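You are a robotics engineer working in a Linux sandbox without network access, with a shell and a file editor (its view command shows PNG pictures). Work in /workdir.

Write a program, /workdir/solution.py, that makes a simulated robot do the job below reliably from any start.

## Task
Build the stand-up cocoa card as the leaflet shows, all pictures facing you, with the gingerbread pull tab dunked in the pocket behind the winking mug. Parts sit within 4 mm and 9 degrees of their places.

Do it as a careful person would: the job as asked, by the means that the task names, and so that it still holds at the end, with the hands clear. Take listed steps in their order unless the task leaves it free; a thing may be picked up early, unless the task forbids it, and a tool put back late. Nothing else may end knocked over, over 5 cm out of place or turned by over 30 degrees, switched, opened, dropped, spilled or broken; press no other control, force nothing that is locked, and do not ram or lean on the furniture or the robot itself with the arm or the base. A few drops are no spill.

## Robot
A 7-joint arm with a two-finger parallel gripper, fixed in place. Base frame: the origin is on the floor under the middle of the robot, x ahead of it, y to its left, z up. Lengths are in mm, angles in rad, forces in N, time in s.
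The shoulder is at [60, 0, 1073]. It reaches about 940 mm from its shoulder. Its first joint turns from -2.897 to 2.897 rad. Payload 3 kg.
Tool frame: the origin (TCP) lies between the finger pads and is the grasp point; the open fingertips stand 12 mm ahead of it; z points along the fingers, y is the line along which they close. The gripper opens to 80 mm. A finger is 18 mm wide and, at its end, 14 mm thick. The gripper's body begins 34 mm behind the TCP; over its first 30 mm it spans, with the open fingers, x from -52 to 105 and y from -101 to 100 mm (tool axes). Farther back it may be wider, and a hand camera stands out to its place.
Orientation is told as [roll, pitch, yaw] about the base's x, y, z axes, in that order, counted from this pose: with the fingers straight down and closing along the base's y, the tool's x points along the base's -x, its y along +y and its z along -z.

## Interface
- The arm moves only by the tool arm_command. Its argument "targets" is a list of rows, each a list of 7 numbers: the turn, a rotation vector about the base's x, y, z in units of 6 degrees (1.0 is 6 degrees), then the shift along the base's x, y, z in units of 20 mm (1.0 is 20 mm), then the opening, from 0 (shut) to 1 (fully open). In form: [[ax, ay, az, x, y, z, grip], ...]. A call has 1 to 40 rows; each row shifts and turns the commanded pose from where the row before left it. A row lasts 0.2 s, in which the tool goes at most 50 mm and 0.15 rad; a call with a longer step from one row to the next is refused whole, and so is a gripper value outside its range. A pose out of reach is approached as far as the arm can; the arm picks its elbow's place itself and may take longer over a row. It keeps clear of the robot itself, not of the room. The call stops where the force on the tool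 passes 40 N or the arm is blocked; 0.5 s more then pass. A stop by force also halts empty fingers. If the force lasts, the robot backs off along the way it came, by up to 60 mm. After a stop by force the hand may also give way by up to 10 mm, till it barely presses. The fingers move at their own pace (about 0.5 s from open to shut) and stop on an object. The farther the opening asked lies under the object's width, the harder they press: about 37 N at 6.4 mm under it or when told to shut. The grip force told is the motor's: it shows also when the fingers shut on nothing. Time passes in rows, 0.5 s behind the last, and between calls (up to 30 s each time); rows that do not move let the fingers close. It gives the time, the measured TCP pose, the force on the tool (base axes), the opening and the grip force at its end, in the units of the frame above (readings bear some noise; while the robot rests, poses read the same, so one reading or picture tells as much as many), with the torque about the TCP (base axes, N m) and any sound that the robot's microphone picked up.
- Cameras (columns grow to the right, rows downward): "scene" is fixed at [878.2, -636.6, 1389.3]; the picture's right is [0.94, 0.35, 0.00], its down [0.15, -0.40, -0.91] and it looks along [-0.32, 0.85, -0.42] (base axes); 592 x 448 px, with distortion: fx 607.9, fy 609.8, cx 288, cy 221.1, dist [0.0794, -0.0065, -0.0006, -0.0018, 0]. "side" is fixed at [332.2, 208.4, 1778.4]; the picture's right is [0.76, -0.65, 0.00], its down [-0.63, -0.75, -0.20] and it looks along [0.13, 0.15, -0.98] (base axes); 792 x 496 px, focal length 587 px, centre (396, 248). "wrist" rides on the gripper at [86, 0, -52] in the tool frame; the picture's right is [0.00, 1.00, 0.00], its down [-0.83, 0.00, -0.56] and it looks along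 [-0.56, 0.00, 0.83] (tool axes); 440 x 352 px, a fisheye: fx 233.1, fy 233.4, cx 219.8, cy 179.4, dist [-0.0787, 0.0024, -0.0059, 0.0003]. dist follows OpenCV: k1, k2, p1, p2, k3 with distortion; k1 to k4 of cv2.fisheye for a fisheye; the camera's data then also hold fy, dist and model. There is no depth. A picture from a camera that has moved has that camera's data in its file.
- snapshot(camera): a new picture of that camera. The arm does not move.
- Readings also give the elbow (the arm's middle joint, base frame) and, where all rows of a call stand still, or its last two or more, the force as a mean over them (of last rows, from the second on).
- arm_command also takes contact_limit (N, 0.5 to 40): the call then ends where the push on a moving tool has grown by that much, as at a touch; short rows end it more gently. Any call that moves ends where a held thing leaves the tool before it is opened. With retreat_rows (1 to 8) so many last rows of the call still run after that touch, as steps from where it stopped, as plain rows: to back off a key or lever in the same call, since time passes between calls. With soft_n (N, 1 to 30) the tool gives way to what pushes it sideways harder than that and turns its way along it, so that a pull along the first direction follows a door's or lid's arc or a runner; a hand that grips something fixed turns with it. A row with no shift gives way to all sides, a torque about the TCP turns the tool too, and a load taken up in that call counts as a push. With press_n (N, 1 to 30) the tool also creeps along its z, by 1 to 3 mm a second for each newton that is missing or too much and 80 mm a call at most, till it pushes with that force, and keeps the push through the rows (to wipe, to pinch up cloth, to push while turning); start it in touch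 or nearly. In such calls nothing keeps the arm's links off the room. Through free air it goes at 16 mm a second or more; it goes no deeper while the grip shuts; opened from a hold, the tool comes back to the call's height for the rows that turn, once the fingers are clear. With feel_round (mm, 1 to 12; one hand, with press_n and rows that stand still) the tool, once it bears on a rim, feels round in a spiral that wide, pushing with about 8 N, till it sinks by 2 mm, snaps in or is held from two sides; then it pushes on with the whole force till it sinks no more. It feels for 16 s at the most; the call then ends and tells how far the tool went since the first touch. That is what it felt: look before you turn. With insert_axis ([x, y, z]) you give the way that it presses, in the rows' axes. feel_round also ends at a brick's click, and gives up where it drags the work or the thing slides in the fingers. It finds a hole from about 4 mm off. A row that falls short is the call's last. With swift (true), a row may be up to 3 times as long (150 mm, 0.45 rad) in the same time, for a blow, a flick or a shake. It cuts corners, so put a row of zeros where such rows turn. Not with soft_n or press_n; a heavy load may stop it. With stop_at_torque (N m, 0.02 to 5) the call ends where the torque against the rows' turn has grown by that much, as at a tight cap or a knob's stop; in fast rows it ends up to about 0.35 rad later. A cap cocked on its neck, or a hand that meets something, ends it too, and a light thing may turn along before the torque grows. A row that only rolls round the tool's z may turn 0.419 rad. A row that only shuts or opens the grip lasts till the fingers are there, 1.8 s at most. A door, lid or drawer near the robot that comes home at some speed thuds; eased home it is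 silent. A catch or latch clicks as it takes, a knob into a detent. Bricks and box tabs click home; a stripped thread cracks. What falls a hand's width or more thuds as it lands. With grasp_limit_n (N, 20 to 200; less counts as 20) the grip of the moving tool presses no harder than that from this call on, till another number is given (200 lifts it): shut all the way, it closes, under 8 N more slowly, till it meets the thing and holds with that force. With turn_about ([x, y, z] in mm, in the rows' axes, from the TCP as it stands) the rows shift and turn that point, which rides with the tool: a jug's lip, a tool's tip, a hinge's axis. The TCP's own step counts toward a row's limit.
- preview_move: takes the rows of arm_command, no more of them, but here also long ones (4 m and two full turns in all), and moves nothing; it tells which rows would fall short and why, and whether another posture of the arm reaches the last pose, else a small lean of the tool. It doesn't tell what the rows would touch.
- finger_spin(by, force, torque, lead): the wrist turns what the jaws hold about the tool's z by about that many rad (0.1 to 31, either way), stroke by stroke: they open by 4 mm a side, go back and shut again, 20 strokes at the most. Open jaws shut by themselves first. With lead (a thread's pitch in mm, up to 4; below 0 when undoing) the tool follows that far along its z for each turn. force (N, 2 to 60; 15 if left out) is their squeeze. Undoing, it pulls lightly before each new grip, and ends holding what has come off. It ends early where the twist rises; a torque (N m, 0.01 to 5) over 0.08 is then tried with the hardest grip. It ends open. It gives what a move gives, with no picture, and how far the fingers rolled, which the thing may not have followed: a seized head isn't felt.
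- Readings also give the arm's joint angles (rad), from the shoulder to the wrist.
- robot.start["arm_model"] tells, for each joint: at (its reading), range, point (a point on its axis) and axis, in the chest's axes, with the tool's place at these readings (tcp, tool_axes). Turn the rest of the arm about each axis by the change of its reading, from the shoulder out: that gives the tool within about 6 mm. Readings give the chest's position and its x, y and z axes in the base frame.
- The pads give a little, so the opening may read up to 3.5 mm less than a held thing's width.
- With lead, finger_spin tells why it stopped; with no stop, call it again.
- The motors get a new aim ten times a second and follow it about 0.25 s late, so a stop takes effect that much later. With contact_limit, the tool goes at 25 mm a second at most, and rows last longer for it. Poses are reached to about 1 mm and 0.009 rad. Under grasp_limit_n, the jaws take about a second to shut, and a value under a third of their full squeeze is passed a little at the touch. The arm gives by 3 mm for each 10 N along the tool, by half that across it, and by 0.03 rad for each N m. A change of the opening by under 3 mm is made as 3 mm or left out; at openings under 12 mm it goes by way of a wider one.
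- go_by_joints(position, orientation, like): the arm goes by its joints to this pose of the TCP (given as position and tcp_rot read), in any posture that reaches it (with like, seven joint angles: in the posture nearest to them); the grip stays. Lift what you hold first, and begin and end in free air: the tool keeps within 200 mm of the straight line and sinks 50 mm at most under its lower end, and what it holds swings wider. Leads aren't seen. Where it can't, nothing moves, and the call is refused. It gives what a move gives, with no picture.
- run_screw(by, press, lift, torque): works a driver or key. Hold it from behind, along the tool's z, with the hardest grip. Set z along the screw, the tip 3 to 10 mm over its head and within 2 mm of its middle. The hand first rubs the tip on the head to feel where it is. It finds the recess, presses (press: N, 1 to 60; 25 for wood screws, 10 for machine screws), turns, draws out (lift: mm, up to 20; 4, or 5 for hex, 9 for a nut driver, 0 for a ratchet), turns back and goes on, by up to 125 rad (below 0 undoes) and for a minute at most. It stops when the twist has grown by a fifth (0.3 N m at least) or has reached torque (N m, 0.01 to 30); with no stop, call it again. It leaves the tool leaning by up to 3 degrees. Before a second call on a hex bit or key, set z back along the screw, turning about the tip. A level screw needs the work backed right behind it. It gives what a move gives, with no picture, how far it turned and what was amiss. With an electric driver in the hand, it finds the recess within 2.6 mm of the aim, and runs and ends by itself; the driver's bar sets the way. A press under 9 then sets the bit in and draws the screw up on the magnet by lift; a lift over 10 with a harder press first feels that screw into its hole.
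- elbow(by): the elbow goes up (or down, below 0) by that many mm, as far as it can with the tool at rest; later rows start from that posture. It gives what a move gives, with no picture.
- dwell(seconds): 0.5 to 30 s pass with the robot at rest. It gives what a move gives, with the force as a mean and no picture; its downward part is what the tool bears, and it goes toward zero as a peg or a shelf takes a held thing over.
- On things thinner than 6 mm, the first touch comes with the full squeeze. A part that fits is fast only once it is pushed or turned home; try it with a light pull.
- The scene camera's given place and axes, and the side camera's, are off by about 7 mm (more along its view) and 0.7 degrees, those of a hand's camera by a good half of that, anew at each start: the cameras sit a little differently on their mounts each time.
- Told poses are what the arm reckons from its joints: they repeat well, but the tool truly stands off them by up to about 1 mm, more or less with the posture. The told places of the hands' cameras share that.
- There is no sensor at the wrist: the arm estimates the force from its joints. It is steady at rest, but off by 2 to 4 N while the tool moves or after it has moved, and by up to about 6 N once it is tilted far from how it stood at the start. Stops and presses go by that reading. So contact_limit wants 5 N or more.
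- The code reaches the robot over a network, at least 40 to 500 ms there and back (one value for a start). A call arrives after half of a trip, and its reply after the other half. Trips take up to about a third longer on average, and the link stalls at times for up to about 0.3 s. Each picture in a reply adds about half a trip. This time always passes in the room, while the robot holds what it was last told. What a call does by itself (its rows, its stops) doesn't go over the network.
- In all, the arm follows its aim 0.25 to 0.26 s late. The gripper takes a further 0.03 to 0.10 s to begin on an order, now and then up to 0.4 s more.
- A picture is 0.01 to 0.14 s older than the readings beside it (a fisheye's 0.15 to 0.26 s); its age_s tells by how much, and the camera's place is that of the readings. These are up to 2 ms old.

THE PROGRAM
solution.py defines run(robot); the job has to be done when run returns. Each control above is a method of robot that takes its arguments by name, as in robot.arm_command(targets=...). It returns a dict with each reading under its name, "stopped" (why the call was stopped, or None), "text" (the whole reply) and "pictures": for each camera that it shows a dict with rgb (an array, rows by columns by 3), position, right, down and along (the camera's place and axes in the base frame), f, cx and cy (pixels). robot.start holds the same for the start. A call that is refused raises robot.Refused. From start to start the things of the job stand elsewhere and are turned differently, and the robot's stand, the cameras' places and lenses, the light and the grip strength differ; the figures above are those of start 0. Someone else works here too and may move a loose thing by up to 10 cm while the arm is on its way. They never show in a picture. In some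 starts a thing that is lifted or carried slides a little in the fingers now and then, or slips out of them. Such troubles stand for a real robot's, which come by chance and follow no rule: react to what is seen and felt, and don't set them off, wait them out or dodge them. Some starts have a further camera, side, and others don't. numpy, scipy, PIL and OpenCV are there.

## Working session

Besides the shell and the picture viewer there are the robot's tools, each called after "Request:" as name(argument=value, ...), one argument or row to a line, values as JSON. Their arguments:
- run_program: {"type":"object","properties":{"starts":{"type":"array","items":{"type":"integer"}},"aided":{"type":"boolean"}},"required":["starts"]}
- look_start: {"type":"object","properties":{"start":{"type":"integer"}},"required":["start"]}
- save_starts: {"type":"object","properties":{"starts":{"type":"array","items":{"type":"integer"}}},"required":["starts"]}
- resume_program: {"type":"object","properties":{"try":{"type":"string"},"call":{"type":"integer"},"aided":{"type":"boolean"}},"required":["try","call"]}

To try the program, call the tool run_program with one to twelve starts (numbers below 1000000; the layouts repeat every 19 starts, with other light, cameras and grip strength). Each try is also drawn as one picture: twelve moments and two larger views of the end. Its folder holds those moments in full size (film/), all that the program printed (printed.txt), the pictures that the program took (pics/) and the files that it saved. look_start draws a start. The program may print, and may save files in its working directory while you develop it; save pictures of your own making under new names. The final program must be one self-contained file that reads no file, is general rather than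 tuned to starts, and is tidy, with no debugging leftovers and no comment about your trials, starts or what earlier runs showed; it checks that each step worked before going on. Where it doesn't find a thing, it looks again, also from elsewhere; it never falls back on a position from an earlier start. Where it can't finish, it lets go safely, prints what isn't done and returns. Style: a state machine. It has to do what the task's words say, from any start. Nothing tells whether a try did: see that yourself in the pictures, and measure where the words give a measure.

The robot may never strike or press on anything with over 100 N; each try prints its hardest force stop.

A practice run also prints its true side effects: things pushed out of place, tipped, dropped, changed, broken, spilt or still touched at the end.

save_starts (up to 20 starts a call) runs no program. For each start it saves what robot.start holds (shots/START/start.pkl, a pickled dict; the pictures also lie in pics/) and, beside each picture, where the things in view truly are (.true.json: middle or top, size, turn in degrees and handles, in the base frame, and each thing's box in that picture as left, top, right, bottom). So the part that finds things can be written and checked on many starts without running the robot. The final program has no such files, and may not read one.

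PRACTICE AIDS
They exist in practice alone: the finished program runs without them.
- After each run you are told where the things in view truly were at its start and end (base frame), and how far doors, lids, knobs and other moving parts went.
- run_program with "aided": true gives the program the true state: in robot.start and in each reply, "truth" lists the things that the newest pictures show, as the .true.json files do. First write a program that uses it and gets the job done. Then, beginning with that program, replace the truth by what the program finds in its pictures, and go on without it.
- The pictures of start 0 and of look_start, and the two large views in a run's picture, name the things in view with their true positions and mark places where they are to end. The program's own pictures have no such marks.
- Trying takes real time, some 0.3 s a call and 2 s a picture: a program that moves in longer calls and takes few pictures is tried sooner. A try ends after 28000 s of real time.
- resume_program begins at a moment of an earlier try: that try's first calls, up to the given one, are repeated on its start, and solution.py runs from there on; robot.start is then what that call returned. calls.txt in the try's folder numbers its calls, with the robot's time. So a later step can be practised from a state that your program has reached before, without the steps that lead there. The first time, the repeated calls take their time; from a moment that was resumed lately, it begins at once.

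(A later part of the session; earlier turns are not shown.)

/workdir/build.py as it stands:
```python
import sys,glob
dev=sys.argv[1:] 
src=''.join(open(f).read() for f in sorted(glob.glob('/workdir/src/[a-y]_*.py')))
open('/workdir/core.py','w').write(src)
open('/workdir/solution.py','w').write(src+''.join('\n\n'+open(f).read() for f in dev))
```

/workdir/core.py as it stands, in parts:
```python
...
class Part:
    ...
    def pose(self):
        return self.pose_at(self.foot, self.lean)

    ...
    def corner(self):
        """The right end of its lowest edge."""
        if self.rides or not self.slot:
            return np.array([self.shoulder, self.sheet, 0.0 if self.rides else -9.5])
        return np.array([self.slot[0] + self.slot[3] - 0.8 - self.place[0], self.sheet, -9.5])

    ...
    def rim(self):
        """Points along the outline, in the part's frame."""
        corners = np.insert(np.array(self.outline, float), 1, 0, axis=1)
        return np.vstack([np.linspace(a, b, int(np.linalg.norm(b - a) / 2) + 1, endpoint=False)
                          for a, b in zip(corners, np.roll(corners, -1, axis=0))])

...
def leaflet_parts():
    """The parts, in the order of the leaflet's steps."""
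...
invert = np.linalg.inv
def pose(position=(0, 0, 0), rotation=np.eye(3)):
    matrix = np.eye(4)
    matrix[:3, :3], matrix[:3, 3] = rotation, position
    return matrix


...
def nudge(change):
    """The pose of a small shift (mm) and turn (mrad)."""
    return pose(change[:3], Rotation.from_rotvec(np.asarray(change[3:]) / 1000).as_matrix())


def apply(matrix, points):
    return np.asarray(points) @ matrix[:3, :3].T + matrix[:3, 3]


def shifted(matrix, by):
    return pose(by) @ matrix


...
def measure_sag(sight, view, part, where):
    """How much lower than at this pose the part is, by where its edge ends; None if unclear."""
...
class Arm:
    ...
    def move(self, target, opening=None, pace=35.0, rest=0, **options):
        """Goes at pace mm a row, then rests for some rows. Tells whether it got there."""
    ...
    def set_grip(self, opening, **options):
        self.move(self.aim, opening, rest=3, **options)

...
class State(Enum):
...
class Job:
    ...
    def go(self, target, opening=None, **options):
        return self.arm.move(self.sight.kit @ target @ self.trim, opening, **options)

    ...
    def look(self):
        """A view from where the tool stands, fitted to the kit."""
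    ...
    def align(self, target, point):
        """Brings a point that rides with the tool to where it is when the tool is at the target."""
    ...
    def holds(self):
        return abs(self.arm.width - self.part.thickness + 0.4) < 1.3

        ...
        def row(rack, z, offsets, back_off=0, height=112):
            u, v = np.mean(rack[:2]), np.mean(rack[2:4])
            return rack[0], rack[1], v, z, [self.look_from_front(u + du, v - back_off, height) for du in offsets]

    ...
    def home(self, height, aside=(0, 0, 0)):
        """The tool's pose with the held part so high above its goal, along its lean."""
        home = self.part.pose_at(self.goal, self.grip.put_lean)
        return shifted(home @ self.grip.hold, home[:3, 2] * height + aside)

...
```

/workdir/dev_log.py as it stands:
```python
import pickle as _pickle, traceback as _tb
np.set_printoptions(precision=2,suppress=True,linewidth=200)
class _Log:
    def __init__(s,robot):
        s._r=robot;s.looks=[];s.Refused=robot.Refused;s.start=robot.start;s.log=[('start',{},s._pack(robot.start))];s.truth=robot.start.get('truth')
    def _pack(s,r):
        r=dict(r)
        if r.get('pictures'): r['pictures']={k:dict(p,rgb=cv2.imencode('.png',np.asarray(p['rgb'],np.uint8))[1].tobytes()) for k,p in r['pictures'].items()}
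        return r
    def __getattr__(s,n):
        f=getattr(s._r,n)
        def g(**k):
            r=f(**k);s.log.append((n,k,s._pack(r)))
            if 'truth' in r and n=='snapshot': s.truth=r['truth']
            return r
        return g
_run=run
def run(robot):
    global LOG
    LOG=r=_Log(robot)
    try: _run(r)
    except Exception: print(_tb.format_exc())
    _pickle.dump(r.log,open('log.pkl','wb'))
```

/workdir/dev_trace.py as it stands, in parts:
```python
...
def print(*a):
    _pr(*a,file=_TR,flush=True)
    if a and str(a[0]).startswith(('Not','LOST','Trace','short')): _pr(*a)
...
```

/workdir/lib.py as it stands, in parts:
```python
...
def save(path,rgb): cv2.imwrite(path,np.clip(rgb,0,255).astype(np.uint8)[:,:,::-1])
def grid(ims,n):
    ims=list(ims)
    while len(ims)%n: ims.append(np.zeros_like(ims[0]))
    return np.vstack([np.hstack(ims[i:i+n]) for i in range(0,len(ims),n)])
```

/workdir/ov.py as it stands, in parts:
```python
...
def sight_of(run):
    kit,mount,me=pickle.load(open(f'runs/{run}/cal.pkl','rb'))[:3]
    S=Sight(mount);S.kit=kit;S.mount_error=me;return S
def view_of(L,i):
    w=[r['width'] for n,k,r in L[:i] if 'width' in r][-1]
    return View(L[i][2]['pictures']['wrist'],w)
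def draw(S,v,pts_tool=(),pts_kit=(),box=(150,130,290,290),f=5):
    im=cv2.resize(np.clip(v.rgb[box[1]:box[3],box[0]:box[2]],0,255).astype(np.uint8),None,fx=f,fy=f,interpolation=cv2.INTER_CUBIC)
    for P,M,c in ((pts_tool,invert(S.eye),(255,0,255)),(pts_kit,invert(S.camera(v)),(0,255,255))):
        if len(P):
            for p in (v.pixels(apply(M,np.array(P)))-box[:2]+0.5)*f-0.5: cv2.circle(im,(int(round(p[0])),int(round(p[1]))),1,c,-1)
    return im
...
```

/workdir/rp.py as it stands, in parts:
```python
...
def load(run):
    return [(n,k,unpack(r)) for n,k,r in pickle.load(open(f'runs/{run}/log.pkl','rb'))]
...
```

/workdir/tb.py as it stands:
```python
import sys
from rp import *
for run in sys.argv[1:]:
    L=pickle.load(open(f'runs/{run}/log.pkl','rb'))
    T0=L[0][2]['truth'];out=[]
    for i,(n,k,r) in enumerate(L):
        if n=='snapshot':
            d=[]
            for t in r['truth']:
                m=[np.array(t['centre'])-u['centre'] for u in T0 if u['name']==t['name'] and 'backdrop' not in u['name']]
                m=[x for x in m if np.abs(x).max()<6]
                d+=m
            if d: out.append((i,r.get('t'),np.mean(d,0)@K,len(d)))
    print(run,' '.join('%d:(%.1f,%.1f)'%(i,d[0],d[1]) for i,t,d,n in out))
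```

Request:
run_program(
  starts=[11,13],
  aided=true,
)

```text
start 11: the program ran to its end; ended at 212 s after 160 calls; force stops 0; side effects: none; picture: runs/011_start11/film.png
truly, at the start (base frame, mm): gingerbread man cutout middle [658.0, -7.0, 764.0], turned -45.0 degrees; tree biscuit cutout middle [630.0, 112.0, 767.0], turned -45.0 degrees; gingerbread girl cutout middle [583.0, 67.0, 766.0], turned -45.0 degrees; candy cane cutout middle [737.0, 5.0, 773.0], turned -45.0 degrees; snowflake cup cutout middle [311.0, 340.0, 770.0], turned -45.0 degrees; marshmallow cup cutout middle [219.0, 432.0, 770.0], turned -45.0 degrees; candy cane cutout middle [618.0, 32.0, 773.0], turned -45.0 degrees; cream topped mug cutout middle [376.0, 388.0, 777.0], turned -45.0 degrees; dotted mug cutout middle [270.0, 494.0, 773.0], turned -45.0 degrees; winking mug cutout middle [327.0, 443.0, 773.0], turned -45.0 degrees; speech bubble cutout middle [704.0, 39.0, 784.0], turned -45.0 degrees; gingerbread pull tab middle [665.0, 75.0, 784.0], turned -45.0 degrees; snowflake backdrop middle [397.0, 511.0, 795.0], turned -45.0 degrees; folded greeting banner middle [739.0, 131.0, 773.0], turned -45.0 degrees; stepped card base middle [559.0, 304.0, 762.0], turned -45.0 degrees; green project board middle [530.0, 276.0, 755.0], turned -45.0 degrees
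truly, at the end (base frame, mm): gingerbread man cutout middle [483.0, 328.0, 765.0], turned -45.0 degrees; tree biscuit cutout middle [531.0, 280.0, 768.0], turned -45.0 degrees; gingerbread girl cutout middle [581.0, 230.0, 767.0], turned -45.0 degrees; candy cane cutout middle [737.0, 5.0, 773.0], turned -45.0 degrees; snowflake cup cutout middle [504.0, 345.0, 787.0], turned -45.0 degrees; marshmallow cup cutout middle [219.0, 432.0, 770.0], turned -45.0 degrees; candy cane cutout middle [618.0, 32.0, 773.0], turned -45.0 degrees; cream topped mug cutout middle [376.0, 388.0, 777.0], turned -45.0 degrees; dotted mug cutout middle [270.0, 494.0, 773.0], turned -45.0 degrees; winking mug cutout middle [327.0, 443.0, 773.0], turned -45.0 degrees; speech bubble cutout middle [704.0, 39.0, 784.0], turned -45.0 degrees; gingerbread pull tab middle [664.0, 74.0, 784.0], turned -45.0 degrees; snowflake backdrop middle [397.0, 510.0, 795.0], turned -45.0 degrees; folded greeting banner middle [739.0, 131.0, 773.0], turned -45.0 degrees; green project board middle [530.0, 276.0, 755.0], turned -45.0 degrees; stepped card base middle [560.0, 304.0, 762.0], turned -45.0 degrees
Not done: the snowflake cup doesn't go in

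start 13: the program ran to its end; ended at 649 s after 471 calls; force stops 0; side effects: none; picture: runs/011_start13/film.png
truly, at the start (base frame, mm): gingerbread man cutout middle [693.0, -42.0, 764.0], turned -45.0 degrees; tree biscuit cutout middle [666.0, 77.0, 767.0], turned -45.0 degrees; gingerbread girl cutout middle [619.0, 32.0, 766.0], turned -45.0 degrees; candy cane cutout middle [772.0, -30.0, 773.0], turned -45.0 degrees; snowflake cup cutout middle [346.0, 304.0, 770.0], turned -45.0 degrees; marshmallow cup cutout middle [254.0, 396.0, 770.0], turned -45.0 degrees; candy cane cutout middle [654.0, -3.0, 773.0], turned -45.0 degrees; cream topped mug cutout middle [411.0, 352.0, 777.0], turned -45.0 degrees; dotted mug cutout middle [305.0, 459.0, 773.0], turned -45.0 degrees; winking mug cutout middle [362.0, 407.0, 773.0], turned -45.0 degrees; speech bubble cutout middle [739.0, 4.0, 784.0], turned -45.0 degrees; gingerbread pull tab middle [700.0, 40.0, 784.0], turned -45.0 degrees; snowflake backdrop middle [433.0, 475.0, 795.0], turned -45.0 degrees; folded greeting banner middle [774.0, 95.0, 773.0], turned -45.0 degrees; stepped card base middle [594.0, 269.0, 762.0], turned -45.0 degrees; green project board middle [566.0, 240.0, 755.0], turned -45.0 degrees
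truly, at the end (base frame, mm): gingerbread man cutout middle [514.0, 291.0, 765.0], turned -45.0 degrees; tree biscuit cutout middle [563.0, 241.0, 768.0], turned -45.0 degrees; gingerbread girl cutout middle [613.0, 192.0, 767.0], turned -45.0 degrees; candy cane cutout middle [652.0, 191.0, 788.0], turned -45.0 degrees; snowflake cup cutout middle [548.0, 292.0, 785.0], turned -45.0 degrees; marshmallow cup cutout middle [596.0, 244.0, 785.0], turned -45.0 degrees; candy cane cutout middle [509.0, 325.0, 792.0], turned -45.0 degrees; cream topped mug cutout middle [545.0, 339.0, 806.0], turned -45.0 degrees; dotted mug cutout middle [592.0, 289.0, 802.0], turned -45.0 degrees; winking mug cutout middle [643.0, 244.0, 802.0], turned -45.0 degrees; speech bubble cutout middle [672.0, 209.0, 813.0], turned -45.0 degrees; gingerbread pull tab middle [648.0, 243.0, 829.0], turned -45.0 degrees; snowflake backdrop middle [625.0, 300.0, 824.0], turned -45.0 degrees; folded greeting banner middle [550.0, 299.0, 779.0], turned -45.0 degrees; green project board middle [564.0, 239.0, 755.0], turned -45.0 degrees; stepped card base middle [592.0, 267.0, 762.0], turned -45.0 degrees
Not seen: backdrop
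Not done: the banner doesn't go in
```

```bash
cd /workdir && tail -n +13 runs/011_start11/trace.txt | grep -v END | cut -c1-130 | tail -38; echo; tail -n +13 runs/011_start13/trace.txt | grep -E "TOOK|put|check|sag|END|Not" | cut -c1-120
```

```text
  #83 t121 [0.82 0.94] [ -3.8 -38.   76. ] stand true-est [ 0.3 -0.8 -0.4] yaw 0 tilt 0
  #86 t126 [0.92 0.89] [ -4.3 -53.4  96.4] stand true-est [-1.1 -1.2 -0.4] yaw 0 tilt 0
   check tree biscuit True lean -0.2 du -0.9 dz -0.2 score 0.95
  #89 t132 0.7439613526570048 [ 187.6 -149.1   67.6] stand true-est [ 0.6 -1.7  0.1] yaw 0 tilt 0
TOOK gingerbread girl [-0.1  0.  30.8] tilt 0 0.0 0.0 lean 0.1 w 1.9 21.7
  #98 t142 [0.87 0.91] [ 68.4 -39.3  67.2] HELD true-est [ 0.7 -0.1 -0.3] yaw 0 tilt 0
   sag -0.08555053919553757
   put gingerbread girl [0. 0. 0.] left 9.4 stopped in row 6:
  #102 t146 [0.86 0.86] [ 66.9 -37.9  65.5] HELD true-est [ 1.4 -0.3 -0.6] yaw 0 tilt 1
   sag 0.2580800401046872
   put gingerbread girl [ 0.  -0.8  0. ] left 1.0 
  #111 t156 [0.86 0.93] [ 68.  -38.1  73.3] stand true-est [ 0.4 -1.   0.1] yaw 0 tilt 0
  #114 t161 [0.89 0.84] [ 66.5 -54.4  94.7] stand true-est [-1.2 -1.6  0.1] yaw 0 tilt 0
   check gingerbread girl True lean -1.0 du -0.3 dz -0.1 score 0.93
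  #117 t166 0.8438538205980066 [-197.5 -150.    76.7] stand true-est [ 0.7 -1.1 -0.4] yaw 0 tilt 0
TOOK snowflake cup [ 1.6  0.  37.6] tilt 0 0.0 0.0 lean 0.1 w 1.9 22.3
  #126 t176 [0.76 0.96] [-47.6 -12.6  87.4] HELD true-est [ 0.2  0.6 -1.1] yaw 0 tilt 0
   sag -1.3662308529019356
   put snowflake cup [0. 0. 0.] left 8.9 stopped in row 6:
  #130 t181 [0.76 0.96] [-44.9 -11.4  87.1] HELD true-est [ 1.2  0.  -0.8] yaw 0 tilt 0
   sag -1.1200332567095757
   put snowflake cup [ 0.  -0.8  0. ] left 8.4 stopped in row 6:
  #134 t185 [0.77 0.96] [-47.6 -11.2  88. ] HELD true-est [ 1.2 -0.1 -0.7] yaw 0 tilt 0
   sag -0.15887310355901718
   put snowflake cup [0.  0.8 0. ] left 9.7 stopped in row 6:
  #139 t190 [0.76 0.96] [-47.3 -10.6  86.1] HELD true-est [ 1.2 -0.1 -0.9] yaw 0 tilt 0
   sag -0.11704699695110321
   put snowflake cup [1.3 0.  0. ] left 9.2 stopped in row 6:
  #143 t194 [0.76 0.93] [-44.3 -10.9  87.8] HELD true-est [ 0.8 -0.8 -0.6] yaw 0 tilt 0
   sag -0.36842984706163406
   put snowflake cup [-1.3  0.   0. ] left 8.3 stopped in row 6:
  #147 t198 [0.76 0.95] [-47.6 -10.8  87.1] HELD true-est [ 0.6  0.1 -0.8] yaw 0 tilt 1
   sag -1.0523820519447327
   put snowflake cup [ 0. -4.  0.] left 9.7 stopped in row 6:
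  #151 t202 [0.76 0.94] [-46.3 -15.7  87.1] HELD true-est [ 0.6 -0.7 -1.8] yaw 0 tilt 0
   sag -0.8403322026133537
   put snowflake cup [0. 0. 0.] left 9.5 stopped in row 6:
Not done: the snowflake cup doesn't go in

TOOK gingerbread man [-0.1  0.  33. ] tilt 0 6.0 0.0 lean -0.3 w 1.7 19.7
   sag -0.10976646840572357
   put gingerbread man [0. 0. 0.] left 1.3 
   check gingerbread man True lean -0.6 du -0.3 dz 0.0 score 0.78
TOOK tree biscuit [-0.8  0.  31.2] tilt 12 0.0 3.0 lean -0.7 w 2.0 19.7
   sag -2.113259367644787
   put tree biscuit [0.   0.25 0.  ] left 1.9 
   check tree biscuit True lean 0.0 du 0.4 dz -0.0 score 0.97
TOOK gingerbread girl [-0.3  0.  30.7] tilt 0 0.0 0.0 lean -0.3 w 2.0 19.7
   sag -0.9128125458955765
   put gingerbread girl [0. 0. 0.] left 1.2 
   check gingerbread girl True lean 0.1 du -0.4 dz 0.1 score 0.91
TOOK snowflake cup [ 0.9  0.  38.7] tilt 0 0.0 0.0 lean -0.1 w 2.0 20.4
   sag -0.6275644823908806
   put snowflake cup [0. 0. 0.] left 0.9 
   check snowflake cup True lean 0.1 du 0.1 dz 0.3 score 0.96
TOOK marshmallow cup [-1.1  0.  37.9] tilt 0 0.0 0.0 lean -0.2 w 2.0 19.9
   sag -0.11863503605127335
   put marshmallow cup [0. 0. 0.] left 1.0 
   check marshmallow cup True lean 0.1 du -0.2 dz 0.4 score 0.96
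TOOK left candy cane [-4.3  0.  44.2] tilt 0 0.0 3.0 lean -0.1 w 2.0 19.5
   sag -1.1231419369578362
   put left candy cane [0.   0.25 0.  ] left 7.2 stopped in row 6:
   sag -0.6205191686749458
   put left candy cane [ 0.   -0.55  0.  ] left 9.7 stopped in row 6:
   sag -0.15102899074554443
   put left candy cane [0.   1.05 0.  ] left 7.5 stopped in row 6:
   sag -0.8504557088017464
   put left candy cane [1.3  0.25 0.  ] left 0.7 
   check left candy cane True lean 0.3 du 0.6 dz 0.1 score 0.87
TOOK right candy cane [-0.3  0.  43.5] tilt 0 0.0 0.0 lean -0.2 w 2.0 19.7
   sag -2.6115443781018257
   put right candy cane [0. 0. 0.] left 2.3 
   check right candy cane True lean 0.2 du 0.1 dz -0.1 score 0.89
TOOK cream topped mug [ 1.2  0.  47.8] tilt 0 5.0 0.0 lean -0.1 w 2.4 19.6
   sag -1.3582169637084007
   put cream topped mug [0. 0. 0.] left 1.4 
   check cream topped mug True lean 0.0 du -0.7 dz 0.0 score 0.96
TOOK dotted mug [ 1.4  0.  43.7] tilt 0 5.0 0.0 lean 0.1 w 2.0 20.2
   sag -2.1121965944767
   put dotted mug [0. 0. 0.] left 2.0 stopped in row 2:
   check dotted mug True lean -0.0 du -0.1 dz 0.5 score 0.93
TOOK winking mug [-1.6  3.1 37.8] tilt 0 6.0 0.0 lean -2.9 w 8.2 20.2
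   sag 0.9206348657608032
   put winking mug [0. 0. 0.] left 9.3 stopped in row 6:
   sag 0.1707691252231598
   put winking mug [ 0.  -0.8  0. ] left 9.6 stopped in row 6:
   sag None
   put winking mug [0.  0.8 0. ] left 8.8 stopped in row 6:
   sag -7.484547455795109
   put winking mug [1.3 0.  0. ] left 17.3 stopped in row 4:
   sag 11.401010312139988
   put winking mug [-1.3  0.   0. ] left 0.8 
   check winking mug True lean -2.5 du 2.0 dz 0.4 score 0.95
TOOK pull tab [-2.1  0.  67.4] tilt 0 0.0 0.0 lean 3.5 w 2.0 20.1
   sag -2.4208349883556366
   put pull tab [0.66 1.85 0.  ] left 2.5 
   check pull tab True lean -4.8 du -0.1 dz 0.7 score 0.89
TOOK speech bubble [ 0.   0.  67.2] tilt 0 0.0 0.0 lean 0.0 w 2.0 20.1
   sag 1.6308099627494812
   put speech bubble [0. 0. 0.] left -0.1 
   check speech bubble True lean 0.3 du 0.5 dz -0.1 score 0.90
Not seen: backdrop
TOOK backdrop [ 0.6  0.  88.3] tilt 0 0.0 0.0 lean 3.6 w 2.0 19.5
   sag None
   put backdrop [0. 0. 0.] left 0.6 
   check backdrop True lean 0.3 du -0.0 dz 0.4 score 0.78
TOOK banner [-0.   0.  17.3] tilt 0 0.0 0.0 lean 0.0 w 6.5 20.3
   sag None
   put banner [ 0.   -0.46  0.  ] left 12.9 stopped in row 3:
   sag None
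   put banner [ 0.   -1.26  0.  ] left 13.2 stopped in row 3:
   sag None
   put banner [0.   0.34 0.  ] left 12.8 stopped in row 3:
   sag None
   put banner [ 1.3  -0.46  0.  ] left 13.3 stopped in row 3:
   sag None
   put banner [-1.3  -0.46  0.  ] left 12.7 stopped in row 3:
   sag None
   put banner [ 0.   -4.46  0.  ] left 13.9 stopped in row 3:
   sag None
   put banner [ 0.   -0.46  0.  ] left 18.0 stopped in row 6:
Not done: the banner doesn't go in
END gingerbread man  [-72.1 -38.2  24. ] 0.0 0 [ 5. 44.]
END tree biscuit cut [ -2.1 -38.9  27. ] 0.0 0 [ 5. 49.]
END gingerbread girl [ 67.9 -38.2  26. ] 0.0 0 [ 5. 47.]
END candy cane cutou [ 96.2 -11.3  47. ] 0.0 0 [18. 76.]
END snowflake cup cu [-48.8 -13.4  44. ] 0.0 6 [19. 69.]
END marshmallow cup  [ 19.1 -13.4  44. ] 0.0 5 [19. 70.]
END candy cane cutou [-99.7 -17.7  51. ] 0.0 13 [22. 79.]
END cream topped mug [-84.1  17.7  65. ] 0.0 6 [33. 98.]
END dotted mug cutou [-15.6  15.6  61. ] 0.0 0 [33. 89.]
END winking mug cuto [52.3 19.8 61. ] 0.0 3 [32. 90.]
END speech bubble cu [97.6 15.6 72. ] 0.0 0 [ 33. 112.]
END gingerbread pull [56.6 22.6 88. ] 0.0 4 [ 48. 128.]
END snowflake backdr [-0.  46.7 83. ] 0.0 6 [ 33. 134.]
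END folded greeting  [-52.3  -7.1  38. ] 0.0 180 [28. 48.]
END green project bo [  0.  -39.6  14. ] 0.0 0 [-11.  40.]
END stepped card bas [ 0.  0. 21.] 0.0 0 [ 0. 42.]
```

View /workdir/runs/011_start13/film.png

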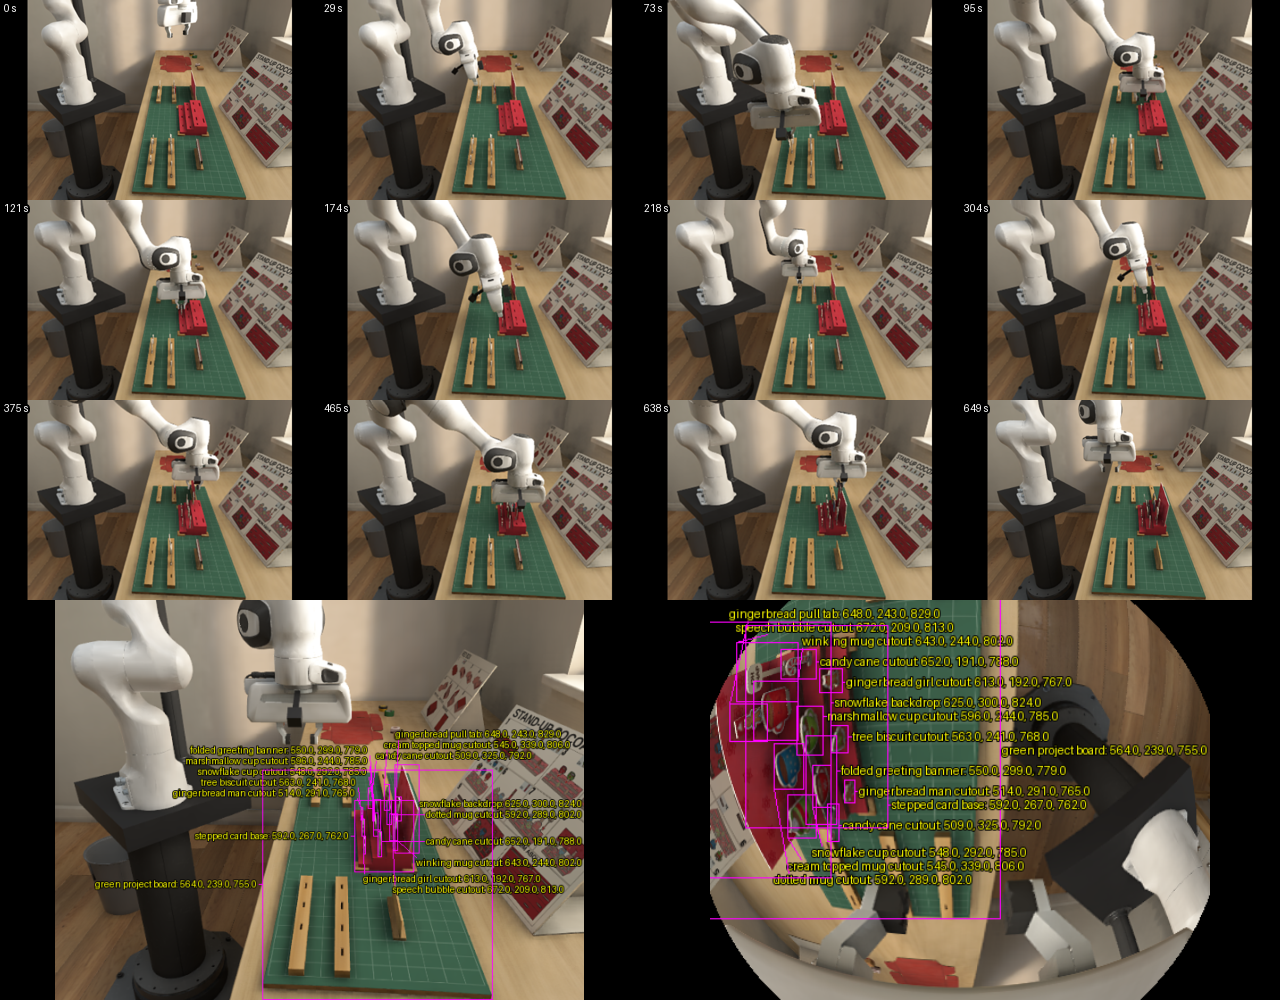

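```bash
cd /workdir && cat > lg.py <<'E'
import sys
from rp import *
L=load(sys.argv[1]);a=int(sys.argv[2]);b=int(sys.argv[3]) if len(sys.argv)>3 else len(L)
kit,mount,me,looks=pickle.load(open(f'runs/{sys.argv[1]}/cal.pkl','rb'))
for i in range(a,min(b,len(L))):
    n,k,r=L[i]
    _,kit,drift,me,name,hold=[l for l in looks if l[0]<=i][-1]
    if n=='snapshot': print(i,'snap',name);continue
    T=np.array(k.get('targets',[[0]*7]))
    tool=invert(kit)@pose(r['position'],Rotation.from_euler('xyz',r['tcp_rot']).as_matrix()@np.diag([-1,1,-1.]))@nudge(drift)
    s=''
    if hold is not False:
        p=[p for p in leaflet_parts() if p.name==name][0];P=tool@invert(hold)
        s='tab %s rot %s'%(np.round(apply(P,(0,0,p.corner[2]))-p.place,1),np.round(Rotation.from_matrix(P[:3,:3]).as_rotvec(degrees=True),1))
    print(i,'r%d'%len(T),'g%.0f'%(T[-1,6]*80),'d',np.round(T[:,3:6].sum(0)*20@kit[:3,:3],1),s or np.round(tool[:3,3],1),'F',np.round(np.array(r['contact_force'])@kit[:3,:3],1),'w',r['width'],(r['stopped'] or '')[8:17])
E
python3 lg.py 011_start11 125 158; python3 lg.py 011_start11 97 106;cat > ov2.py <<'E'
from ov import *
def looks_of(run):
    kit,mount,me,looks=pickle.load(open(f'runs/{run}/cal.pkl','rb'));return {l[0]:l for l in looks}
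def fitted(run,L,i):
    S=sight_of(run);l=looks_of(run)[i];v=view_of(L,i);v.kit=S.kit=l[1];v.drift=l[2];S.mount_error=l[3];return S,v,l
def show(run,idx,box=(190,140,250,260),f=5,n=4):
    L=load(run);ims=[]
    for i in idx:
        S,v,l=fitted(run,L,i);T=()
        if l[5] is not False:
            p=[p for p in leaflet_parts() if p.name==l[4]][0];T=apply(invert(l[5]),np.vstack([p.rim()[::2]+(0,p.sheet,0),p.corner+[[0,-1,0],[0,1,0]]]))
        ims.append(draw(S,v,T,S.base[0],box,f))
    return grid(ims,n)
if __name__=='__main__':
    save('v/a.png',show(sys.argv[1],eval(sys.argv[2]),*map(eval,sys.argv[3:])))
E
python3 ov2.py 011_start11 126,130,134,98
```

```text
125 r2 g0 d [  0.   0. -30.] [-46.7 -11.4  87.1] F [ 1.1 -0.3 -0.8] w 1.9 
126 snap snowflake cup
127 r2 g0 d [ 1.2  1.6 -0.3] tab [-0.7  0.1 12.4] rot [-0.2  0.1 -0.2] F [ 0.6 -0.1 -0.3] w 1.9 
128 r6 g0 d [  0.   0. -17.] tab [-0.2 -0.1 -0.6] rot [-0.2  0.1 -0.2] F [ 1.  -0.3  0.4] w 1.9 in row 6:
129 r3 g0 d [ 0.5  0.4 13.2] tab [ 0.7  0.3 12.3] rot [ 0.2 -0.2 -0.2] F [ 2.1 -1.1 -0.8] w 1.9 
130 snap snowflake cup
131 r2 g0 d [-1.5 -0.4  0. ] tab [-0.1 -0.5 12.3] rot [ 0.2 -0.1  0.2] F [ 2.4  0.  -0.1] w 1.9 
132 r6 g0 d [  0.   0. -17.] tab [-0.1 -0.7 -1.1] rot [ 0.2 -0.1  0.2] F [ 2.  -0.3  0.6] w 1.9 in row 6:
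133 r3 g0 d [ 0.   0.3 13.4] tab [-0.7 -1.  12.7] rot [-0.2  0.2 -0.2] F [ 1.3 -2.1 -0.9] w 1.9 
134 snap snowflake cup
135 r2 g0 d [ 1.2  1.  -0.8] tab [ 0.6  1.7 12.2] rot [ 0.1 -0.1  0.1] F [ 0.2 -1.5  1.1] w 1.9 
136 r2 g0 d [-0.3 -0.4 -0.1] tab [-0.   1.1 12.1] rot [ 0.1 -0.1  0.1] F [ 0.5 -1.3  0.8] w 1.9 
137 r6 g0 d [  0.   0. -17.] tab [0.5 1.3 0.2] rot [ 0.1 -0.1  0.1] F [0.3 0.7 1.1] w 1.9 in row 6:
138 r2 g0 d [-0.3 -0.5 11.2] tab [-0.6  0.4 10.9] rot [ 0.1 -0.1  0.1] F [ 0.4 -0.1 -2.7] w 1.9 
139 snap snowflake cup
140 r2 g0 d [ 2.2 -0.4  1. ] tab [ 1.5  0.1 12. ] rot [ 0.1 -0.1  0.1] F [ 0.7 -0.7 -1.6] w 1.9 
141 r6 g0 d [  0.   0. -17.] tab [ 2.2  0.5 -0.3] rot [ 0.1 -0.1  0.1] F [ 1.6 -0.8  1.7] w 1.9 in row 6:
142 r3 g0 d [-0.1 -0.1 12.8] tab [ 1.7  0.5 13. ] rot [ 0.1 -0.1 -0.4] F [ 0.6 -0.6 -1.8] w 1.9 
143 snap snowflake cup
144 r2 g0 d [-3.4 -0.1 -0.7] tab [-1.   0.  11.7] rot [ 0.1 -0.1  0.1] F [ 0.8 -0.1 -0.5] w 1.9 
145 r6 g0 d [  0.   0. -17.] tab [-0.6 -0.1 -1.2] rot [ 0.1 -0.1  0.1] F [ 0.6 -0.4  1.1] w 1.9 in row 6:
146 r3 g0 d [-0.3  0.2 12.7] tab [-1.4 -0.2 11.6] rot [-0.3  0.2  0.1] F [ 1.2 -0.5 -3.1] w 1.9 
147 snap snowflake cup
148 r2 g0 d [ 1.2 -4.2  0.1] tab [-0.3 -4.1 11.7] rot [ 0.1 -0.1  0.1] F [ 1.6  0.6 -1.3] w 1.9 
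149 r6 g0 d [  0.   0. -17.] tab [-0.2 -4.1  0.2] rot [ 0.1 -0.1  0.1] F [ 2.3 -1.4  1. ] w 1.9 in row 6:
150 r2 g0 d [ 0.5  0.  11.7] tab [ 0.1 -4.9 11.6] rot [ 0.1 -0.1  0.1] F [ 2.3 -0.8 -2.2] w 1.9 
151 snap snowflake cup
152 r2 g0 d [-0.1  4.7  0. ] tab [ 0.3  0.6 11.7] rot [ 0.1 -0.1  0.2] F [ 2.5 -2.8 -1.7] w 1.9 
153 r2 g0 d [-0.1 -0.3  0.1] tab [ 0.2  0.6 11.8] rot [ 0.1 -0.1  0.2] F [ 2.7 -2.5 -1.4] w 1.9 
154 r2 g0 d [-0.1 -0.3  0.1] tab [ 0.2  0.6 11.7] rot [ 0.1 -0.1  0.2] F [ 2.8 -2.5 -1.4] w 1.9 
155 r2 g0 d [-0.1 -0.2  0.1] tab [-0.1  0.2 12.1] rot [ 0.1 -0.1  0.2] F [ 2.2 -1.2 -1.3] w 1.9 
156 r6 g0 d [  0.   0. -17.] tab [0.1 0.7 0. ] rot [ 0.1 -0.1  0.2] F [ 1.1 -1.4  0.7] w 1.9 in row 6:
157 r3 g0 d [-0.2 -0.5 12.5] tab [-0.7 -0.8 12.2] rot [-0.3  0.3 -0.4] F [ 1.8  0.6 -2. ] w 1.9 
97 r2 g0 d [  0.   0. -10.] [ 68.5 -38.4  66.8] F [ 0.7  1.  -0.5] w 1.9 
98 snap gingerbread girl
99 r2 g0 d [-0.6  1.3 -1. ] tab [ 0.4 -0.1 11.9] rot [-0.  -0.1  0. ] F [ 0.6  0.2 -0.3] w 1.9 
100 r6 g0 d [  0.   0. -17.] tab [ 0.2  0.3 -0.1] rot [-0.  -0.1  0. ] F [0.7 0.1 0.4] w 1.9 in row 6:
101 r2 g0 d [-0.8  0.1 11.7] tab [-0.9 -0.7 10.9] rot [-0.5  0.3  0. ] F [ 1.1 -0.8 -2.4] w 1.9 
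102 snap gingerbread girl
103 r2 g0 d [ 0.9 -0.8  0.8] tab [-0.4 -0.7 12.3] rot [0.2 0.2 0. ] F [ 1.1 -1.2  0.2] w 1.9 
104 r6 g0 d [  0.   0. -17.] tab [-0.  -0.2 -3.7] rot [0.3 0.2 0. ] F [ 1.9 -1.2  0.8] w 1.9 
105 r2 g0 d [ 0.   0.8 -4. ] tab [-0.2  0.1 -8.5] rot [0.1 0.2 0. ] F [ 2.1 -1.6  1.3] w 1.9 
```

View /workdir/v/a.png

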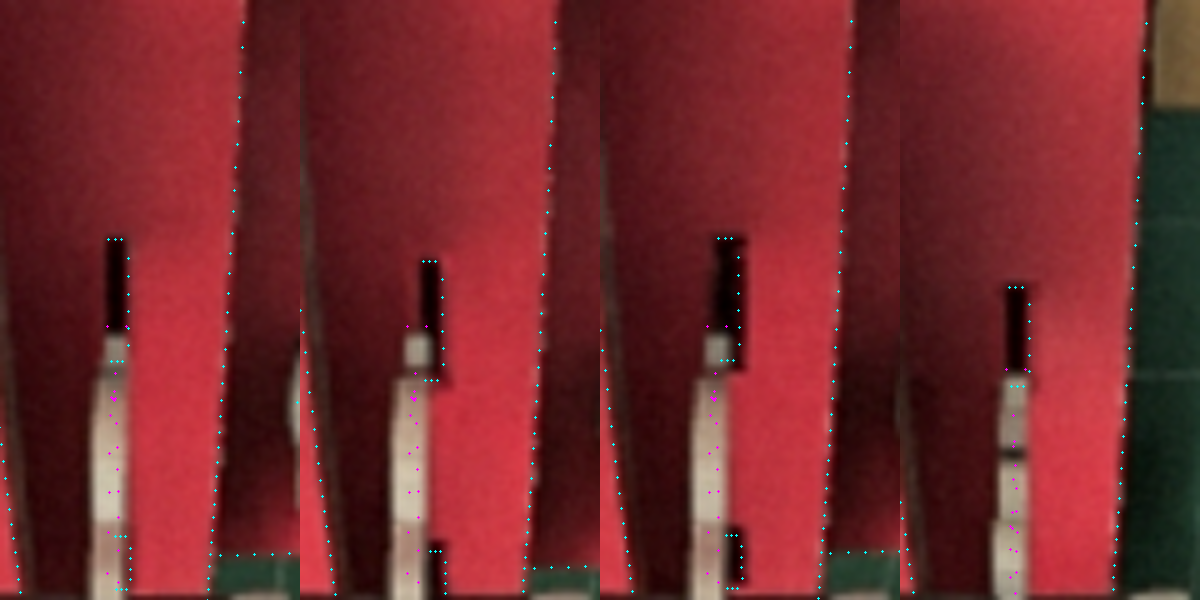

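```bash
cd /workdir && cat > dev_ins.py <<'E'
def _exp():
    def choose(self):
        self.part=self.named['snowflake cup'];self.goal=np.array(self.part.place,float);return State.TAKE
    Job.choose=choose
    def put(self):
        part=self.part;R=self.sight.kit[:3,:3]
        for off in [(0,0),(0,.7),(0,-.7),(1,0),(-1,0),(1,-1),(0,1.4),(-1.7,0),(0,-2)]:
          for m in 'ABC':
            self.go(self.home(part.sunk+8),pace=6,rest=1)
            view=self.look();sag=measure_sag(self.sight,view,part,self.held)
            aside=np.array([*off,0.])
            self.align(self.home(part.sunk+3,aside),apply(invert(self.grip.hold),(0,0,-9.5)))
            tab0=apply(self.held,(0,0,-9.5))-self.goal;t0=self.arm.reading['t']
            rb=self.arm.robot;row=lambda d:[0,0,0,*(R@np.array(d,float)/20),0]
            if m=='A': r=rb.arm_command(targets=[row((0,0,-2))]*5,contact_limit=14)
            if m=='B':
                P=[(0,0,0),(0,0,-3.5)]+[(a*np.cos(k*1.57),a*np.sin(k*1.57),-4-.3*k) for k,a in enumerate([1]*4+[1.6]*4)]+[(0,0,-7),(0,0,-10)]
                r=rb.arm_command(targets=[row(d) for d in np.diff(P,axis=0)],contact_limit=16)
            if m=='C': r=rb.arm_command(targets=[row((0,0,0))]*3,press_n=6,feel_round=2.5)
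            self.arm.reading=r;self.arm.aim=self.arm.pose;self.arm.set_grip(0)
            tab=apply(self.held,(0,0,-9.5))-self.goal
            print('EXP',m,off,'sag',None if sag is None else round(sag,1),np.round(tab0,1),'->',np.round(tab,1),'F%.1f'%r['contact_force'][2],'t%.1f'%(r['t']-t0),(r['stopped'] or '')[:20],r['text'].split('\n')[-1][:150] if m=='C' else '')
            self.arm.move(shifted(self.arm.aim,(0,0,8-tab[2])),pace=5)
            if not self.holds(): return State.DONE
        return State.DONE
    Job.put=put
_exp()
E
python3 build.py dev_trace.py dev_ins.py dev_log.py
```

```text
(no output)
```

Request:
run_program(
  starts=[13],
  aided=true,
)

```text
start 13: the program ran to its end; ended at 350 s after 228 calls; force stops 0; side effects: none; picture: runs/012_start13/film.png
truly, at the start (base frame, mm): gingerbread man cutout middle [693.0, -42.0, 764.0], turned -45.0 degrees; tree biscuit cutout middle [666.0, 77.0, 767.0], turned -45.0 degrees; gingerbread girl cutout middle [619.0, 32.0, 766.0], turned -45.0 degrees; candy cane cutout middle [772.0, -30.0, 773.0], turned -45.0 degrees; snowflake cup cutout middle [346.0, 304.0, 770.0], turned -45.0 degrees; marshmallow cup cutout middle [254.0, 396.0, 770.0], turned -45.0 degrees; candy cane cutout middle [654.0, -3.0, 773.0], turned -45.0 degrees; cream topped mug cutout middle [411.0, 352.0, 777.0], turned -45.0 degrees; dotted mug cutout middle [305.0, 459.0, 773.0], turned -45.0 degrees; winking mug cutout middle [362.0, 407.0, 773.0], turned -45.0 degrees; speech bubble cutout middle [739.0, 4.0, 784.0], turned -45.0 degrees; gingerbread pull tab middle [700.0, 40.0, 784.0], turned -45.0 degrees; snowflake backdrop middle [433.0, 475.0, 795.0], turned -45.0 degrees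; folded greeting banner middle [774.0, 95.0, 773.0], turned -45.0 degrees; stepped card base middle [594.0, 269.0, 762.0], turned -45.0 degrees; green project board middle [566.0, 240.0, 755.0], turned -45.0 degrees
truly, at the end (base frame, mm): gingerbread man cutout middle [693.0, -42.0, 764.0], turned -45.0 degrees; tree biscuit cutout middle [666.0, 77.0, 767.0], turned -45.0 degrees; gingerbread girl cutout middle [619.0, 32.0, 766.0], turned -45.0 degrees; candy cane cutout middle [772.0, -30.0, 773.0], turned -45.0 degrees; snowflake cup cutout middle [519.0, 255.0, 752.0], turned -45.0 degrees; marshmallow cup cutout middle [254.0, 396.0, 770.0], turned -45.0 degrees; candy cane cutout middle [654.0, -3.0, 773.0], turned -45.0 degrees; cream topped mug cutout middle [411.0, 352.0, 777.0], turned -45.0 degrees; dotted mug cutout middle [305.0, 459.0, 773.0], turned -45.0 degrees; winking mug cutout middle [362.0, 407.0, 773.0], turned -45.0 degrees; speech bubble cutout middle [739.0, 4.0, 784.0], turned -45.0 degrees; gingerbread pull tab middle [699.0, 39.0, 784.0], turned -45.0 degrees; snowflake backdrop middle [432.0, 474.0, 795.0], turned -45.0 degrees; folded greeting banner middle [774.0, 95.0, 773.0], turned -45.0 degrees; green project board middle [566.0, 240.0, 755.0], turned -45.0 degrees; stepped card base middle [594.0, 267.0, 762.0], turned -45.0 degrees
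```

```bash
cd /workdir && grep -E "EXP|TOOK" runs/012_start13/trace.txt; grep HELD runs/012_start13/trace.txt | cut -d']' -f3- | tr '\n' ' ' | sed 's/HELD true-est//g'; python3 tb.py 012_start13
```

```text
TOOK snowflake cup [ 0.8  0.  38. ] tilt 0 0.0 0.0 lean -0.2 w 2.0 19.9
EXP A (0, 0) sag 0.1 [-0.   0.3  3.3] -> [ 0.2  0.3 -6.6] F0.7 t1.6  
EXP B (0, 0) sag 0.3 [ 0.  -0.1  3.3] -> [-0.3  0.1 -7.1] F1.4 t2.9  
EXP C (0, 0) sag -0.6 [-0.5  0.3  3. ] -> [ 0.5 -0.4 -9.7] F1.3 t17.6 stopped in row 3: it stopped in row 3: it sank and bears again, or is held from two sides; the commanded pose is now the measured one
EXP A (0, 0.7) sag -0.9 [0.2 1.  2.6] -> [ 0.3  1.  -7. ] F1.4 t1.7  
EXP B (0, 0.7) sag -1.1 [-0.2  0.6  2.9] -> [-0.6  0.7 -6.1] F1.2 t2.8  
EXP C (0, 0.7) sag -0.9 [0.5 0.6 2.7] -> [ -3.3   0.6 -10.5] F0.6 t18.2 stopped in row 3: it stopped in row 3: it sank and bears again, or is held from two sides; the commanded pose is now the measured one
EXP A (0, -0.7) sag -0.4 [ 0.5 -0.3  2.5] -> [-0.2 -0.1 -6.7] F1.7 t1.6  
EXP B (0, -0.7) sag -0.4 [ 0.2 -0.7  3.3] -> [-0.2 -0.3 -4.3] F5.6 t2.8  
EXP C (0, -0.7) sag -0.6 [-0.5 -0.9  3.2] -> [ -0.2   0.4 -10.9] F1.8 t3.6 stopped in row 3: it stopped in row 3: it sank and bears again, or is held from two sides; the commanded pose is now the measured one
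EXP A (1, 0) sag -1.1 [0.9 0.4 3.6] -> [-0.2  0.4 -4.9] F6.1 t1.6  
EXP B (1, 0) sag -1.4 [1.4 0.2 3.1] -> [ 0.1  0.2 -6.6] F3.5 t2.8  
EXP C (1, 0) sag -1.1 [ 1.  -0.3  2.7] -> [  0.3   0.4 -11.2] F2.0 t3.7 stopped in row 3: it stopped in row 3: it sank and bears again, or is held from two sides; the commanded pose is now the measured one
EXP A (-1, 0) sag -1.4 [-1.1 -0.   2.7] -> [-0.7  0.1 -7.1] F1.5 t1.6  
EXP B (-1, 0) sag -1.9 [-0.5 -0.3  2.6] -> [ 0.   0.  -7.3] F2.4 t2.8  
EXP C (-1, 0) sag -1.6 [-1.3 -0.5  3.3] -> [ -2.6   2.4 -11.4] F2.0 t8.7 stopped in row 3: it stopped in row 3: it sank and bears again, or is held from two sides; the commanded pose is now the measured one
EXP A (1, -1) sag -2.4 [ 0.3 -1.3  3.2] -> [ 0.2 -0.9 -6.9] F3.1 t1.6  
EXP B (1, -1) sag -2.6 [ 1.2 -0.8  3.9] -> [ 0.8 -0.8 -2.3] F9.8 t2.9  
EXP C (1, -1) sag -2.6 [ 1.  -1.1  2.7] -> [ -1.5   0.2 -11.6] F0.4 t9.1 stopped in row 3: it stopped in row 3: it sank and bears again, or is held from two sides; the commanded pose is now the measured one
EXP A (0, 1.4) sag -3.1 [-0.4  1.5  2.8] -> [-0.3  1.3 -6.9] F0.5 t1.8  
EXP B (0, 1.4) sag -2.9 [-0.5  1.4  3.4] -> [-0.3  1.2 -7.4] F1.3 t2.8  
EXP C (0, 1.4) sag -2.7 [0.4 1.5 3. ] -> [  0.1   0.6 -11.9] F2.0 t3.5 stopped in row 3: it stopped in row 3: it sank and bears again, or is held from two sides; the commanded pose is now the measured one
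EXP A (-1.7, 0) sag -2.6 [-1.3 -0.1  2.7] -> [-0.8 -0.2 -6.8] F1.9 t1.7  
EXP B (-1.7, 0) sag -2.6 [-1.8  0.2  2.6] -> [-1.6  0.  -7.4] F1.5 t2.8  
EXP C (-1.7, 0) sag -2.9 [-1.4 -0.1  3.1] -> [  0.3  -0.6 -11.9] F0.5 t7.4 stopped in row 3: it stopped in row 3: it sank and bears again, or is held from two sides; the commanded pose is now the measured one
EXP A (0, -2) sag -2.9 [ 1.  -2.7  2.4] -> [ 1.  -1.4 -2.3] F12.4 t1.7  
EXP B (0, -2) sag -2.6 [ 0.6 -1.9  3.3] -> [ 0.2 -1.7 -2.3] F10.9 t2.9  
EXP C (0, -2) sag -2.4 [ 0.1 -1.7  3.3] -> [  0.5   0.1 -11.6] F2.3 t5.1 stopped in row 3: it stopped in row 3: it sank and bears again, or is held from two sides; the commanded pose is now the measured one
  [ 1.9  0.2 -0.7] yaw 0 tilt 0   [ 2.  -0.3 -0.7] yaw 1 tilt 0   [ 1.5 -0.5 -0.5] yaw 0 tilt 1   [2.1 0.1 0.1] yaw 1 tilt 0   [ 1.3 -0.5  0.4] yaw 0 tilt 0   [ 1.3 -0.5  0.1] yaw 0 tilt 0   [ 2.1 -0.2  1.1] yaw 0 tilt 2   [ 2.4 -0.1  1. ] yaw 0 tilt 2   [ 2.8 -0.2  1.2] yaw 0 tilt 1   [ 2.8 -0.2  1.8] yaw 0 tilt 1   [2.5 0.  1.6] yaw 0 tilt 2   [ 2.3 -0.2  0.5] yaw 0 tilt 1   [ 1.9 -0.6  1.5] yaw 0 tilt 1   [ 1.5 -0.1  1.6] yaw 0 tilt 1   [ 1.9 -0.1  1.3] yaw 0 tilt 1   [ 2.  -0.2  1.7] yaw 0 tilt 1   [ 1.9 -0.7  2.1] yaw 0 tilt 0   [1.8 0.2 1.5] yaw 0 tilt 0   [ 1.3 -0.4  2.6] yaw 0 tilt 0   [2.1 0.  2.3] yaw 0 tilt 1   [ 2.1 -0.8  2.4] yaw 0 tilt 0   [ 2.3 -0.1  1.6] yaw 0 tilt 1   [ 2.  -0.4  1.8] yaw 0 tilt 0   [ 1.4 -0.2  1.6] yaw 0 tilt 1   [2.1 0.5 2.4] yaw 1 tilt 0   [ 2.2 -0.1  2. ] yaw 0 tilt 0   [1.7 0.3 2.2] yaw 0 tilt 1 012_start13 2:(0.0,0.0) 4:(0.0,0.0) 6:(0.0,0.0) 9:(0.0,0.0) 12:(0.0,0.0) 14:(0.0,0.0) 16:(0.0,0.0) 18:(0.0,0.0) 20:(0.0,0.0) 22:(0.0,0.0) 24:(0.0,0.0) 26:(0.0,0.0) 28:(0.0,0.0) 31:(0.0,0.0) 34:(0.0,0.0) 45:(0.0,0.0) 51:(0.1,-0.1) 57:(0.1,-0.2) 63:(0.1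,-0.2) 70:(0.1,-0.2) 79:(0.1,-0.2) 85:(-0.1,-0.2) 91:(0.0,-0.2) 97:(0.0,-0.2) 103:(0.0,-0.2) 110:(0.1,-0.2) 119:(0.1,-0.2) 127:(0.1,-0.2) 133:(0.1,-0.2) 139:(0.1,-0.2) 148:(-0.1,-0.1) 154:(-0.1,-0.2) 161:(-0.1,-0.2) 167:(-0.1,-0.2) 173:(-0.1,-0.2) 179:(0.0,-0.1) 185:(0.1,-0.1) 192:(0.1,-0.2) 198:(0.0,-0.1) 204:(0.0,-0.2) 213:(0.0,-0.2) 219:(0.0,-0.2) 228:(0.1,-0.2)
```

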